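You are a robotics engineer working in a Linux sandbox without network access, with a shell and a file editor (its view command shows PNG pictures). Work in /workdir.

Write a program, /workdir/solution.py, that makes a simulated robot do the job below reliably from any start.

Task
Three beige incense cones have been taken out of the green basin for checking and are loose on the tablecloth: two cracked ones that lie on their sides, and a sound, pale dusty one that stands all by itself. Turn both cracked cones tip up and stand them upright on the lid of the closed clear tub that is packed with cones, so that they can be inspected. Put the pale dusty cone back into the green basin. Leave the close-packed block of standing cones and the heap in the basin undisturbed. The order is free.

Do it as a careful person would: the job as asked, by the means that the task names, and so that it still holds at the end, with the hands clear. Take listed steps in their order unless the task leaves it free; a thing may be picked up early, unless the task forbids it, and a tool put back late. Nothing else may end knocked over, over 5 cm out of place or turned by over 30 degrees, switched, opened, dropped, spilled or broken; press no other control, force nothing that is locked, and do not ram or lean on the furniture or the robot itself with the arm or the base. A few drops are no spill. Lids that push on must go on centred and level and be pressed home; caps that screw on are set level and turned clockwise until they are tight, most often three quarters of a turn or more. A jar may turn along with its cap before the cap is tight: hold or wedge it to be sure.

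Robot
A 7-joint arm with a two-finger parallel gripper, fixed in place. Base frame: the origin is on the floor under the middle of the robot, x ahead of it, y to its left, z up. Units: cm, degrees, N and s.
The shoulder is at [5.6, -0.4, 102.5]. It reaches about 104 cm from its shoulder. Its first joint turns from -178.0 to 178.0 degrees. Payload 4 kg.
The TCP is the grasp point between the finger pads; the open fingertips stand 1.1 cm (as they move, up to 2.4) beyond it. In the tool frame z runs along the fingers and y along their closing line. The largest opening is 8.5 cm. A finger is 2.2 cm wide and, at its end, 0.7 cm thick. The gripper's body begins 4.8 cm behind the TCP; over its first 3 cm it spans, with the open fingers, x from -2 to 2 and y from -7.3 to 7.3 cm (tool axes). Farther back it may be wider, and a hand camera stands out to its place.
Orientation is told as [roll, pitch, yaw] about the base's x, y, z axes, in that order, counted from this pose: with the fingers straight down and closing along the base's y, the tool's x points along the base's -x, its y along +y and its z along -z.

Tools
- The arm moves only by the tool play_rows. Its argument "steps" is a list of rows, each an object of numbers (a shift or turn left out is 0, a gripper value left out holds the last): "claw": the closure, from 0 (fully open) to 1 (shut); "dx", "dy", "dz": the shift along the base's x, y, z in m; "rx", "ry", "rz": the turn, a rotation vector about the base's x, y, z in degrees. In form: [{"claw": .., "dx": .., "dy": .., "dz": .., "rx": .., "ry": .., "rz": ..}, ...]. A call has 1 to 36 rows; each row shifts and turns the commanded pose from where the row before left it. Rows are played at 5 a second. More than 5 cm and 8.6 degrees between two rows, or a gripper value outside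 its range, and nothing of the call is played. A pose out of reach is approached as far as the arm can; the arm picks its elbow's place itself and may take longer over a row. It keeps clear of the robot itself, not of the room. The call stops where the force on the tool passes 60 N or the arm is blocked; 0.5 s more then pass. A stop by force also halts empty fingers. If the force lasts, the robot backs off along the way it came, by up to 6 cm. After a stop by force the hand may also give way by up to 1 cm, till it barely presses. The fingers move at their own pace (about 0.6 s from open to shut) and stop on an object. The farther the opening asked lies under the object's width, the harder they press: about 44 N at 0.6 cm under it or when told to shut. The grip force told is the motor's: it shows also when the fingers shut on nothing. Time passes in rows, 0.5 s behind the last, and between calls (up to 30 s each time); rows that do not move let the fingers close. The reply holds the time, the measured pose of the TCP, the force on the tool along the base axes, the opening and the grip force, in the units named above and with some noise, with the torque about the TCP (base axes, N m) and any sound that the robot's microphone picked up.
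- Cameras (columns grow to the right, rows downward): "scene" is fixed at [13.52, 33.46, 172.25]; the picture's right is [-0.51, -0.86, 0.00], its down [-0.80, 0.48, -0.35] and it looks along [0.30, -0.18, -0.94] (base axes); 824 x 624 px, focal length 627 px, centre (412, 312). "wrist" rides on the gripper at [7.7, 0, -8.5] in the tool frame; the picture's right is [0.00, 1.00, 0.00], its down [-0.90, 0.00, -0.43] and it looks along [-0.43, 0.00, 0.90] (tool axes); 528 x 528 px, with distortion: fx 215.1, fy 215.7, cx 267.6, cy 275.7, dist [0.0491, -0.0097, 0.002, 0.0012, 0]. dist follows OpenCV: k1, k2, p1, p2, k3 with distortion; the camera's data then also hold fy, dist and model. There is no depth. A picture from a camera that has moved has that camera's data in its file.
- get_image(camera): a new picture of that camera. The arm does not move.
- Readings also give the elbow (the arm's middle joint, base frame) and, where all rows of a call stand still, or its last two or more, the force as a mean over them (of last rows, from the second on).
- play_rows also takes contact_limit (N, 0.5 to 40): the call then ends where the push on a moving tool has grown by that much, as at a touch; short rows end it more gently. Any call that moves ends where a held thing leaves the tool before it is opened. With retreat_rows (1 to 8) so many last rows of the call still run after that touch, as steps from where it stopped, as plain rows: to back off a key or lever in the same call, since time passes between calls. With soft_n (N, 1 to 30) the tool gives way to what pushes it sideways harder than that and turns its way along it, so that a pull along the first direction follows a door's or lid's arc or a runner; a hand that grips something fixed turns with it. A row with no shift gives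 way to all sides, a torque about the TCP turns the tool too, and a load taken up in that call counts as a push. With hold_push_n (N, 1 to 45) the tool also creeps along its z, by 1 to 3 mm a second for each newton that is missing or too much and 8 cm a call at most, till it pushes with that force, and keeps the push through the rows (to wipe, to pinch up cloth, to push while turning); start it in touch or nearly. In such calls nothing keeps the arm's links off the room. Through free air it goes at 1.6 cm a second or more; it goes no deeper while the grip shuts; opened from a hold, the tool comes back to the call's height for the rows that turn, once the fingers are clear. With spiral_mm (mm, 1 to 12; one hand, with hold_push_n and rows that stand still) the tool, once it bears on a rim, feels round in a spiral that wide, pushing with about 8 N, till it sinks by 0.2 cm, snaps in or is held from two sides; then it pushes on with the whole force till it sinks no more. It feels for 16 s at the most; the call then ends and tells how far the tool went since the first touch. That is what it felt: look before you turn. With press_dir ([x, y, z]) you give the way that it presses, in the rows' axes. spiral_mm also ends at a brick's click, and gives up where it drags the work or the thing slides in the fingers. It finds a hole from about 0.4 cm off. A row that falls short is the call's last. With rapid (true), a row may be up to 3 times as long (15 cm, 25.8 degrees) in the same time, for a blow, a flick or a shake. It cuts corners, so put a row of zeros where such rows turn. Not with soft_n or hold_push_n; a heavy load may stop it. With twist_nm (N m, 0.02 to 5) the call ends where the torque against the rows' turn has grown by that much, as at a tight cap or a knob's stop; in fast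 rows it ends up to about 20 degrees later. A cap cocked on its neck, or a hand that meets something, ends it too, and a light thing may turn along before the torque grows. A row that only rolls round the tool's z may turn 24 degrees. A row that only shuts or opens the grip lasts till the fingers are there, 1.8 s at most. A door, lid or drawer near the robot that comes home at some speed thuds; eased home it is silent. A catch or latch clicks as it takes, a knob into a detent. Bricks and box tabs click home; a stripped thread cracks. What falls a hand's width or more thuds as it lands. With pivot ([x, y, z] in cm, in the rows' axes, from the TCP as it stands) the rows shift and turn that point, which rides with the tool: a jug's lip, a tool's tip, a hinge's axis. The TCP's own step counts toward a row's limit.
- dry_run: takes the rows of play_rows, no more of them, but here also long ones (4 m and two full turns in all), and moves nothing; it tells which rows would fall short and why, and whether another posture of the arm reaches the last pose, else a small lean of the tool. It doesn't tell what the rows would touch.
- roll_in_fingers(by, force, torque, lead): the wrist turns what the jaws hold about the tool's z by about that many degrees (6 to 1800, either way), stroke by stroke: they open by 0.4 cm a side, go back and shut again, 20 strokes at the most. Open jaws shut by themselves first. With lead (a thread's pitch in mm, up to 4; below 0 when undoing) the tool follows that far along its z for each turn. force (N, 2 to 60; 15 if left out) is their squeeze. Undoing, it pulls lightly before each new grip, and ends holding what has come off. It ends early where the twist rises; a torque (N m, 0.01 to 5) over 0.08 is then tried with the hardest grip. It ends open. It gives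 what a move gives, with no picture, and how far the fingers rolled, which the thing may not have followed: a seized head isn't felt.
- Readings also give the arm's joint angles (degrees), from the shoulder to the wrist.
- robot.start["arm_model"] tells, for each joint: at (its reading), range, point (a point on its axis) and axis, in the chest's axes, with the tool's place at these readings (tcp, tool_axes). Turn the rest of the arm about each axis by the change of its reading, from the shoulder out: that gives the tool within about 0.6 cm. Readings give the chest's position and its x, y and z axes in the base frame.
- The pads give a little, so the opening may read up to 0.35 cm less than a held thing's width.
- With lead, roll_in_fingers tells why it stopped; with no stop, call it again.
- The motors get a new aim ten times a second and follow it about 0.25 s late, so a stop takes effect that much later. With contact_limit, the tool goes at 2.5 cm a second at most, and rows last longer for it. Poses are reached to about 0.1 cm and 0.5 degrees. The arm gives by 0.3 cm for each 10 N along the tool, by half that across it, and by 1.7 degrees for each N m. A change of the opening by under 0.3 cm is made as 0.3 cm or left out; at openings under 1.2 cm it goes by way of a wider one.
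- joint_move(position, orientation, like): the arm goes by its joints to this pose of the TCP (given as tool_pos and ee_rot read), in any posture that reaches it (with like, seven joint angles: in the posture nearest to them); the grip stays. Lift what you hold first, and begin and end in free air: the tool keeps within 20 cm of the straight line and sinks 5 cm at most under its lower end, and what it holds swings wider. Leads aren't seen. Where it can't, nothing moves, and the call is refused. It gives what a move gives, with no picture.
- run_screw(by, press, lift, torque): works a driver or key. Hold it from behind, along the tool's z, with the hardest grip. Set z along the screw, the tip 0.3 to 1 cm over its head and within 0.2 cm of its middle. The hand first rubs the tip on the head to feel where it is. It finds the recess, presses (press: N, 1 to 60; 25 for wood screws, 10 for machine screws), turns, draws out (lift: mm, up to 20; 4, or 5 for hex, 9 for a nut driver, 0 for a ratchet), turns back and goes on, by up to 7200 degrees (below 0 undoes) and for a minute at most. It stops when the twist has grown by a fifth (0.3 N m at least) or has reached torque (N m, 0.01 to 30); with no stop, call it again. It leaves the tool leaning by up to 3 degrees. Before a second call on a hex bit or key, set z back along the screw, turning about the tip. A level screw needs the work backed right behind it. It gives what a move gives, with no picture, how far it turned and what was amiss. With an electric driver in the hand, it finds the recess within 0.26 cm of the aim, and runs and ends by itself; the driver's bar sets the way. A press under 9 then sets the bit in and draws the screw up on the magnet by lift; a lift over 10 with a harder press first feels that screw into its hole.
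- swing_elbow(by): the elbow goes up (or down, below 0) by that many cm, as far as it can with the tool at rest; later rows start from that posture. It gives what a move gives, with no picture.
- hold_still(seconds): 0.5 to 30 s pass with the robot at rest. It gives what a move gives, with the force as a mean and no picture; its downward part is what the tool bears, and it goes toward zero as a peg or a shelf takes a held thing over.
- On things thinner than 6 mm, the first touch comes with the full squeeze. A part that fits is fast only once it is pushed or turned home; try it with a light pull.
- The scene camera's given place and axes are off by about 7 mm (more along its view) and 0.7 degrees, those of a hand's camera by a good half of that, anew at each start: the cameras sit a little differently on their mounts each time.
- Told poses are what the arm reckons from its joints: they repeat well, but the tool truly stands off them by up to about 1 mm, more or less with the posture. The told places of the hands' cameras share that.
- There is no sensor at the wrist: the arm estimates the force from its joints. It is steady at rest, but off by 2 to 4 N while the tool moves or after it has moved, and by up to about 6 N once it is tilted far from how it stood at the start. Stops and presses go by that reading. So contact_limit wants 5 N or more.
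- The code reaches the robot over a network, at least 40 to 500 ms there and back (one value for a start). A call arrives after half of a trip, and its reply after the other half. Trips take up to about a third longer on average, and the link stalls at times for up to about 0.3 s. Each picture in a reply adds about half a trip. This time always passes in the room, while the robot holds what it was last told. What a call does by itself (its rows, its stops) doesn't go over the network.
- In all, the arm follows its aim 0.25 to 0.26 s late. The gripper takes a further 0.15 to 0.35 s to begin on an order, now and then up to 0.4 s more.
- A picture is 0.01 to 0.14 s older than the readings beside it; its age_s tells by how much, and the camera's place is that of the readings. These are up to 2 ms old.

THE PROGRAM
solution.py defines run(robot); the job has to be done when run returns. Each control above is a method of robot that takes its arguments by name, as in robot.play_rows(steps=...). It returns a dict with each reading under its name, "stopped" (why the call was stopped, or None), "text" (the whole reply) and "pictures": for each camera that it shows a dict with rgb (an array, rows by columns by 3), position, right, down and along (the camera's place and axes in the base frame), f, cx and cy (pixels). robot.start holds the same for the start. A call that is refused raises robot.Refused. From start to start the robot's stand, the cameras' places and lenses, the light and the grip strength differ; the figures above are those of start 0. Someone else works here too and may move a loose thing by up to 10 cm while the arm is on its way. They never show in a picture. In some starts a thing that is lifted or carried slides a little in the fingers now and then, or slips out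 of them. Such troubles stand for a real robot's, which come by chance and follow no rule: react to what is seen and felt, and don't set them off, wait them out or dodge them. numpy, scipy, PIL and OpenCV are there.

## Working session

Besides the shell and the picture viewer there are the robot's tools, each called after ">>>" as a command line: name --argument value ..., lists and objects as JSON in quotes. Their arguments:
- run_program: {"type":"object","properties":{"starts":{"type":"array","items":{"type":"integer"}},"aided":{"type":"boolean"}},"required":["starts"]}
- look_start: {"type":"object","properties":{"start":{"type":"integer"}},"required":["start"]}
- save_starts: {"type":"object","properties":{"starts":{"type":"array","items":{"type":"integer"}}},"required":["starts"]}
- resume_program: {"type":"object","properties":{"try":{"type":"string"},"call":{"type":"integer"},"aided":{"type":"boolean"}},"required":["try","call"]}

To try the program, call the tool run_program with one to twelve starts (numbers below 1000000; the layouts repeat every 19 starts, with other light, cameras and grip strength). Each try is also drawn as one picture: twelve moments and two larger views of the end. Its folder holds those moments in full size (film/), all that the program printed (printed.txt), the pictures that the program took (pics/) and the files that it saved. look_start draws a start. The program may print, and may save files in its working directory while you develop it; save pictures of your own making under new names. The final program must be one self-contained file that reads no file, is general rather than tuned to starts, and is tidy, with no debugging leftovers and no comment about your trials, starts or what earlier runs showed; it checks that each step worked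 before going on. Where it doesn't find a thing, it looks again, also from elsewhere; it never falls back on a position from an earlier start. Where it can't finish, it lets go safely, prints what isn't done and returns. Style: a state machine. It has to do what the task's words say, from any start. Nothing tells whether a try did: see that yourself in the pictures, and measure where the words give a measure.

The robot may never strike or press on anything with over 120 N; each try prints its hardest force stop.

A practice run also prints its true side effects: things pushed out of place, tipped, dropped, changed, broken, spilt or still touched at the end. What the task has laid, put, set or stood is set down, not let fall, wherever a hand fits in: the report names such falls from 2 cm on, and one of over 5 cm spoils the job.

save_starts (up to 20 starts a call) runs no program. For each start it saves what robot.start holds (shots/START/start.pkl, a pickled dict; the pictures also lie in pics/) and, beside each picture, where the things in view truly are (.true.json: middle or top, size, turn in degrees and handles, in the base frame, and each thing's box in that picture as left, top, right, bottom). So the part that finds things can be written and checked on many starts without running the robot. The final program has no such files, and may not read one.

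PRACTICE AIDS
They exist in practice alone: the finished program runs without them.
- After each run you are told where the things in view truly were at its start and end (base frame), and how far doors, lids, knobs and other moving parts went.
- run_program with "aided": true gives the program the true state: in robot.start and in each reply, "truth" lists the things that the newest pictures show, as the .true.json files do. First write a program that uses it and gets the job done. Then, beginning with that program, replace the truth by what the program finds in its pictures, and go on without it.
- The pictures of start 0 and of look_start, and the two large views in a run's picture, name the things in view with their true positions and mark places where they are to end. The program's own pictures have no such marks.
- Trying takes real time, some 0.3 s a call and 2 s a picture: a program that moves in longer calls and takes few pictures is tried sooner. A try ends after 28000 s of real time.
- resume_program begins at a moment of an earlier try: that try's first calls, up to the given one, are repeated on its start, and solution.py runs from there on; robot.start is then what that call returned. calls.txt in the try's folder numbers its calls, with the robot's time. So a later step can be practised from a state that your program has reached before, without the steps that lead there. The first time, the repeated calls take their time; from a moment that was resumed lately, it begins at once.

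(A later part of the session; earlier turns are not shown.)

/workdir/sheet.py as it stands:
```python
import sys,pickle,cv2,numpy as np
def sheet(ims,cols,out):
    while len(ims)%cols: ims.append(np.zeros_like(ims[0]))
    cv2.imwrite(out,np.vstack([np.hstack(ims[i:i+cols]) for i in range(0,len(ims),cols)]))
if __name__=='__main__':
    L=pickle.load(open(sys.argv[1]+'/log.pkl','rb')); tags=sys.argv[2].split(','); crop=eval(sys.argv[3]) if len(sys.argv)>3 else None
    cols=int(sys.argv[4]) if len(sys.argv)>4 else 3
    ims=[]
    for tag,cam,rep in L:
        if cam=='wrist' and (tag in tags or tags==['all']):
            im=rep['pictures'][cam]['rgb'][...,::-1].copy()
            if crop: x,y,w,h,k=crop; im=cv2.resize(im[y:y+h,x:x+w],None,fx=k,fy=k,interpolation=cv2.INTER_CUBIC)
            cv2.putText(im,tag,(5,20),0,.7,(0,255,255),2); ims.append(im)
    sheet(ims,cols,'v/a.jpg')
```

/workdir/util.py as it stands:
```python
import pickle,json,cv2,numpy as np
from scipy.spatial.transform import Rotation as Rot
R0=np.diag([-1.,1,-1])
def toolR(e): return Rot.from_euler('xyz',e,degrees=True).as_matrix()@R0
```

View /workdir/v/b.jpg

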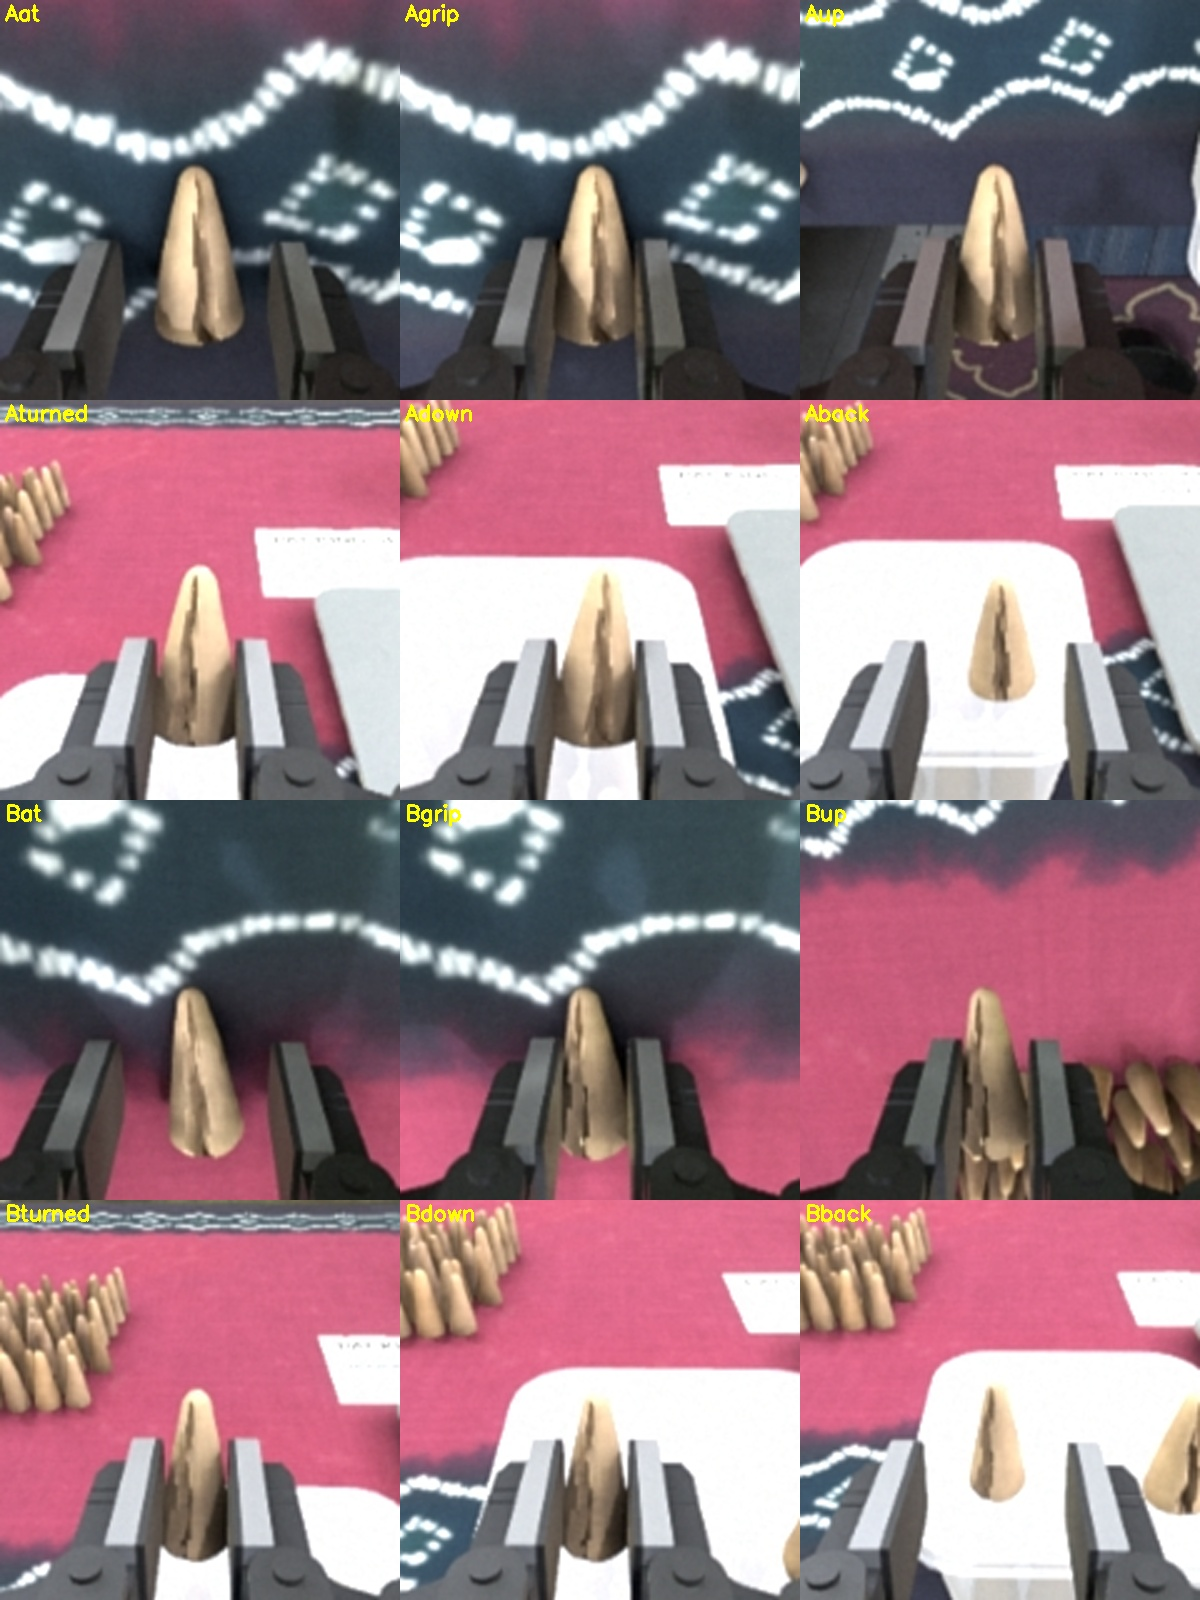

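View /workdir/v/a.jpg

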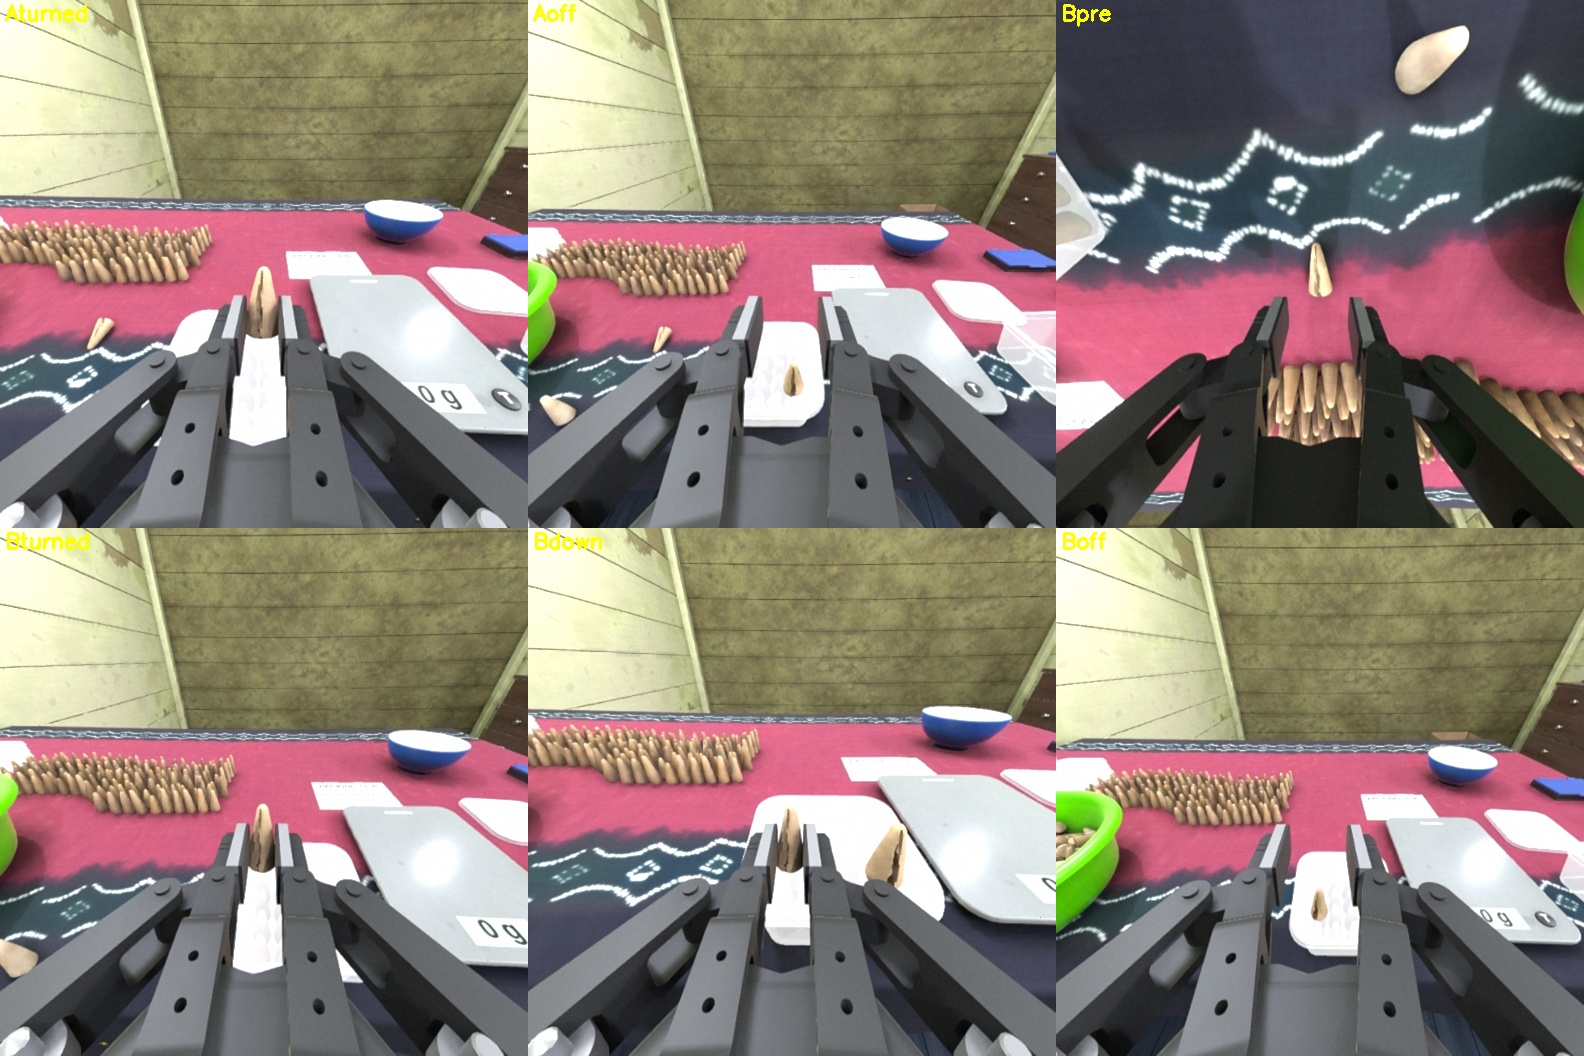

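>>> save_starts --starts '[20,21,22,23,24,25,26,27,28,29,30,31,32,33,34,35,36,37,38,39]'

```text
shots/20: start.pkl, pics/000_scene.true.json, pics/000_wrist.true.json
shots/21: start.pkl, pics/000_scene.true.json, pics/000_wrist.true.json
shots/22: start.pkl, pics/000_scene.true.json, pics/000_wrist.true.json
shots/23: start.pkl, pics/000_scene.true.json, pics/000_wrist.true.json
shots/24: start.pkl, pics/000_scene.true.json, pics/000_wrist.true.json
shots/25: start.pkl, pics/000_scene.true.json, pics/000_wrist.true.json
shots/26: start.pkl, pics/000_scene.true.json, pics/000_wrist.true.json
shots/27: start.pkl, pics/000_scene.true.json, pics/000_wrist.true.json
shots/28: start.pkl, pics/000_scene.true.json, pics/000_wrist.true.json
shots/29: start.pkl, pics/000_scene.true.json, pics/000_wrist.true.json
shots/30: start.pkl, pics/000_scene.true.json, pics/000_wrist.true.json
shots/31: start.pkl, pics/000_scene.true.json, pics/000_wrist.true.json
shots/32: start.pkl, pics/000_scene.true.json, pics/000_wrist.true.json
shots/33: start.pkl, pics/000_scene.true.json, pics/000_wrist.true.json
shots/34: start.pkl, pics/000_scene.true.json, pics/000_wrist.true.json
shots/35: start.pkl, pics/000_scene.true.json, pics/000_wrist.true.json
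shots/36: start.pkl, pics/000_scene.true.json, pics/000_wrist.true.json
shots/37: start.pkl, pics/000_scene.true.json, pics/000_wrist.true.json
shots/38: start.pkl, pics/000_scene.true.json, pics/000_wrist.true.json
shots/39: start.pkl, pics/000_scene.true.json, pics/000_wrist.true.json
```

>>> save_starts --starts '[40,41,42,43,44,45,46,47,48,49,50,51,52,53,54,55,56,57,58,59]'

```text
shots/40: start.pkl, pics/000_scene.true.json, pics/000_wrist.true.json
shots/41: start.pkl, pics/000_scene.true.json, pics/000_wrist.true.json
shots/42: start.pkl, pics/000_scene.true.json, pics/000_wrist.true.json
shots/43: start.pkl, pics/000_scene.true.json, pics/000_wrist.true.json
shots/44: start.pkl, pics/000_scene.true.json, pics/000_wrist.true.json
shots/45: start.pkl, pics/000_scene.true.json, pics/000_wrist.true.json
shots/46: start.pkl, pics/000_scene.true.json, pics/000_wrist.true.json
shots/47: start.pkl, pics/000_scene.true.json, pics/000_wrist.true.json
shots/48: start.pkl, pics/000_scene.true.json, pics/000_wrist.true.json
shots/49: start.pkl, pics/000_scene.true.json, pics/000_wrist.true.json
shots/50: start.pkl, pics/000_scene.true.json, pics/000_wrist.true.json
shots/51: start.pkl, pics/000_scene.true.json, pics/000_wrist.true.json
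shots/52: start.pkl, pics/000_scene.true.json, pics/000_wrist.true.json
shots/53: start.pkl, pics/000_scene.true.json, pics/000_wrist.true.json
shots/54: start.pkl, pics/000_scene.true.json, pics/000_wrist.true.json
shots/55: start.pkl, pics/000_scene.true.json, pics/000_wrist.true.json
shots/56: start.pkl, pics/000_scene.true.json, pics/000_wrist.true.json
shots/57: start.pkl, pics/000_scene.true.json, pics/000_wrist.true.json
shots/58: start.pkl, pics/000_scene.true.json, pics/000_wrist.true.json
shots/59: start.pkl, pics/000_scene.true.json, pics/000_wrist.true.json
```

```bash
cd /workdir; python3 -c "
from util import *
from sheet import sheet
ims=[];ws=[]
for i in range(60):
    s=pickle.load(open(f'shots/{i}/start.pkl','rb'))
    T=json.load(open(f'shots/{i}/pics/000_scene.true.json'))['things']
    p=s['pictures']['scene']
    lid=[t for t in T if t['name']=='tub lid'][0]['centre']
    names=sorted(t['name'] for t in T if t['name'] not in('incense cone','broken cone','packed tub'))
    if len(names)!=5 or i>=20 and i%4==0: print(i,lid,names,p['position'],p['f'],p['rgb'].shape,s['tool_pos'])
    u=np.array([1,-1,0])/2**.5; v=np.array([-1,-1,0])/2**.5
    a,b=np.meshgrid(np.arange(-26,14,.125),np.arange(-13,8,.125))
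    X=np.array(lid)*[1,1,0]+[0,0,77]+a[...,None]*u+b[...,None]*v-p['position']
    z=X@p['along']; im=cv2.remap(p['rgb'][...,::-1].copy(),(X@p['right']/z*p['f']+p['cx']).astype('f4'),(X@p['down']/z*p['f']+p['cy']).astype('f4'),cv2.INTER_CUBIC)
    cv2.putText(im,str(i),(5,20),0,.6,(0,255,255),2); ims.append(im)
sheet(ims[10:],5,'v/a.jpg')
"
```

```text
20 [63.6, 9.9, 81.7] ['basin', 'cracked cone', 'cracked cone', 'dusty cone', 'tub lid'] [ 28.89   6.58 174.84] 774.0 (624, 824, 3) [20.54, 40.57, 110.83]
24 [63.6, 9.9, 81.7] ['basin', 'cracked cone', 'cracked cone', 'dusty cone', 'tub lid'] [ 36.59  32.19 178.08] 844.4 (624, 824, 3) [42.93, 16.47, 106.67]
28 [63.6, 9.9, 81.7] ['basin', 'cracked cone', 'cracked cone', 'dusty cone', 'tub lid'] [ 31.54  37.21 179.7 ] 848.4 (624, 824, 3) [44.13, -12.83, 110.97]
32 [63.6, 9.9, 81.7] ['basin', 'cracked cone', 'cracked cone', 'dusty cone', 'tub lid'] [ 71.36  35.05 172.7 ] 718.8 (624, 824, 3) [33.31, 17.46, 116.09]
36 [60.1, 6.4, 81.7] ['basin', 'cracked cone', 'cracked cone', 'dusty cone', 'tub lid'] [ 53.85  19.68 212.47] 857.2 (624, 824, 3) [39.84, 22.91, 113.98]
40 [67.2, 6.4, 81.7] ['basin', 'cracked cone', 'cracked cone', 'dusty cone', 'tub lid'] [ 61.53   6.5  175.18] 585.3 (624, 824, 3) [23.82, 39.33, 109.01]
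44 [67.2, 6.4, 81.7] ['basin', 'cracked cone', 'cracked cone', 'dusty cone', 'tub lid'] [ 53.25  38.86 176.73] 784.9 (624, 824, 3) [44.64, -11.1, 112.3]
48 [67.2, 6.4, 81.7] ['basin', 'cracked cone', 'cracked cone', 'dusty cone', 'tub lid'] [ 54.15  18.09 177.86] 589.1 (624, 824, 3) [42.32, 18.02, 109.34]
52 [67.2, 6.4, 81.7] ['basin', 'cracked cone', 'cracked cone', 'dusty cone', 'tub lid'] [ 56.31  24.38 177.78] 688.9 (624, 824, 3) [45.85, 24.85, 104.23]
56 [60.1, 6.4, 81.7] ['basin', 'cracked cone', 'cracked cone', 'dusty cone', 'tub lid'] [ 67.25  34.49 172.54] 780.3 (624, 824, 3) [44.4, 31.32, 106.3]
```

View /workdir/v/a.jpg

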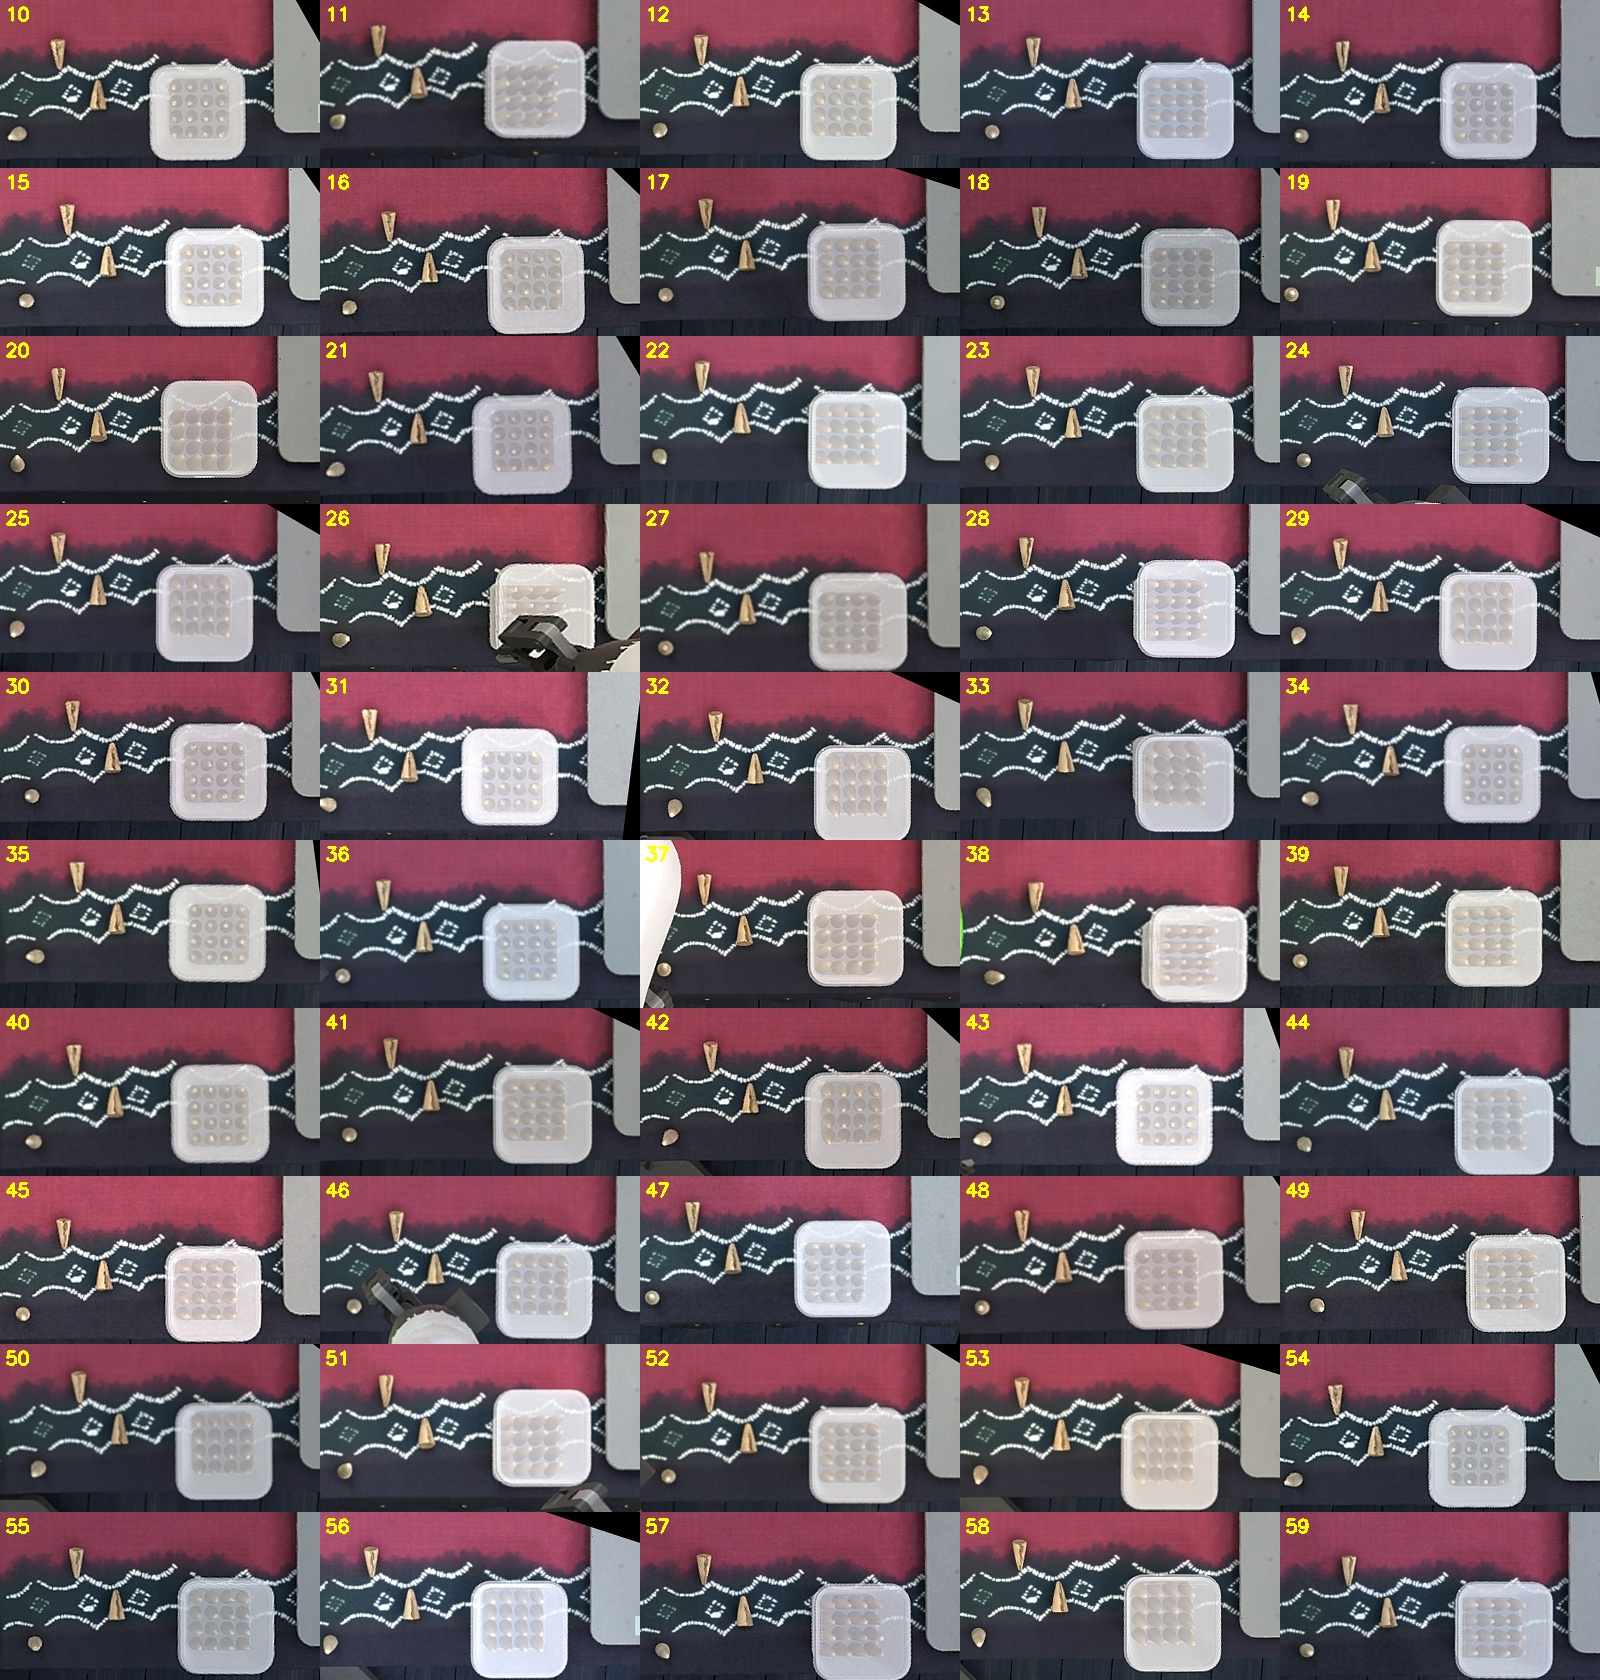

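```bash
cd /workdir; python3 -c "
from util import *
np.set_printoptions(precision=2,suppress=True,linewidth=200)
from sheet import sheet
ims=[]
def maps(rgb):
    f=cv2.GaussianBlur(rgb.astype('f4'),(0,0),.7); r,g,b=f[...,0],f[...,1],f[...,2]; s=f.sum(2)+30
    return r,g,b,s
L=pickle.load(open('runs/002_start0/log.pkl','rb'))+pickle.load(open('runs/003_start0/log.pkl','rb'))
P=[rep['pictures'][cam]['rgb'] for tag,cam,rep in L if tag in('s1','s3','c2','Bpre','Bup','Bdown') and cam=='wrist']
for i in (3,4,27): P.append(pickle.load(open(f'shots/{i}/start.pkl','rb'))['pictures']['wrist']['rgb'])
for i in (13,18,48): P.append(pickle.load(open(f'shots/{i}/start.pkl','rb'))['pictures']['scene']['rgb'][96:,100:628])
for rgb in P:
    r,g,b,s=maps(rgb)
    y=(g-b)/s
    o=np.zeros(rgb.shape,'u1'); o[:]=rgb[...,::-1]//3
    ok=(r>g)&(r>60)
    o[ok&(y>.01)]=(255,0,0); o[ok&(y>.02)]=(0,200,0); o[ok&(y>.035)]=(0,255,255); o[ok&(y>.06)]=(0,0,255)
    ims.append(o[:400])
sheet(ims,3,'v/a.jpg')
"
```

```text
(no output)
```

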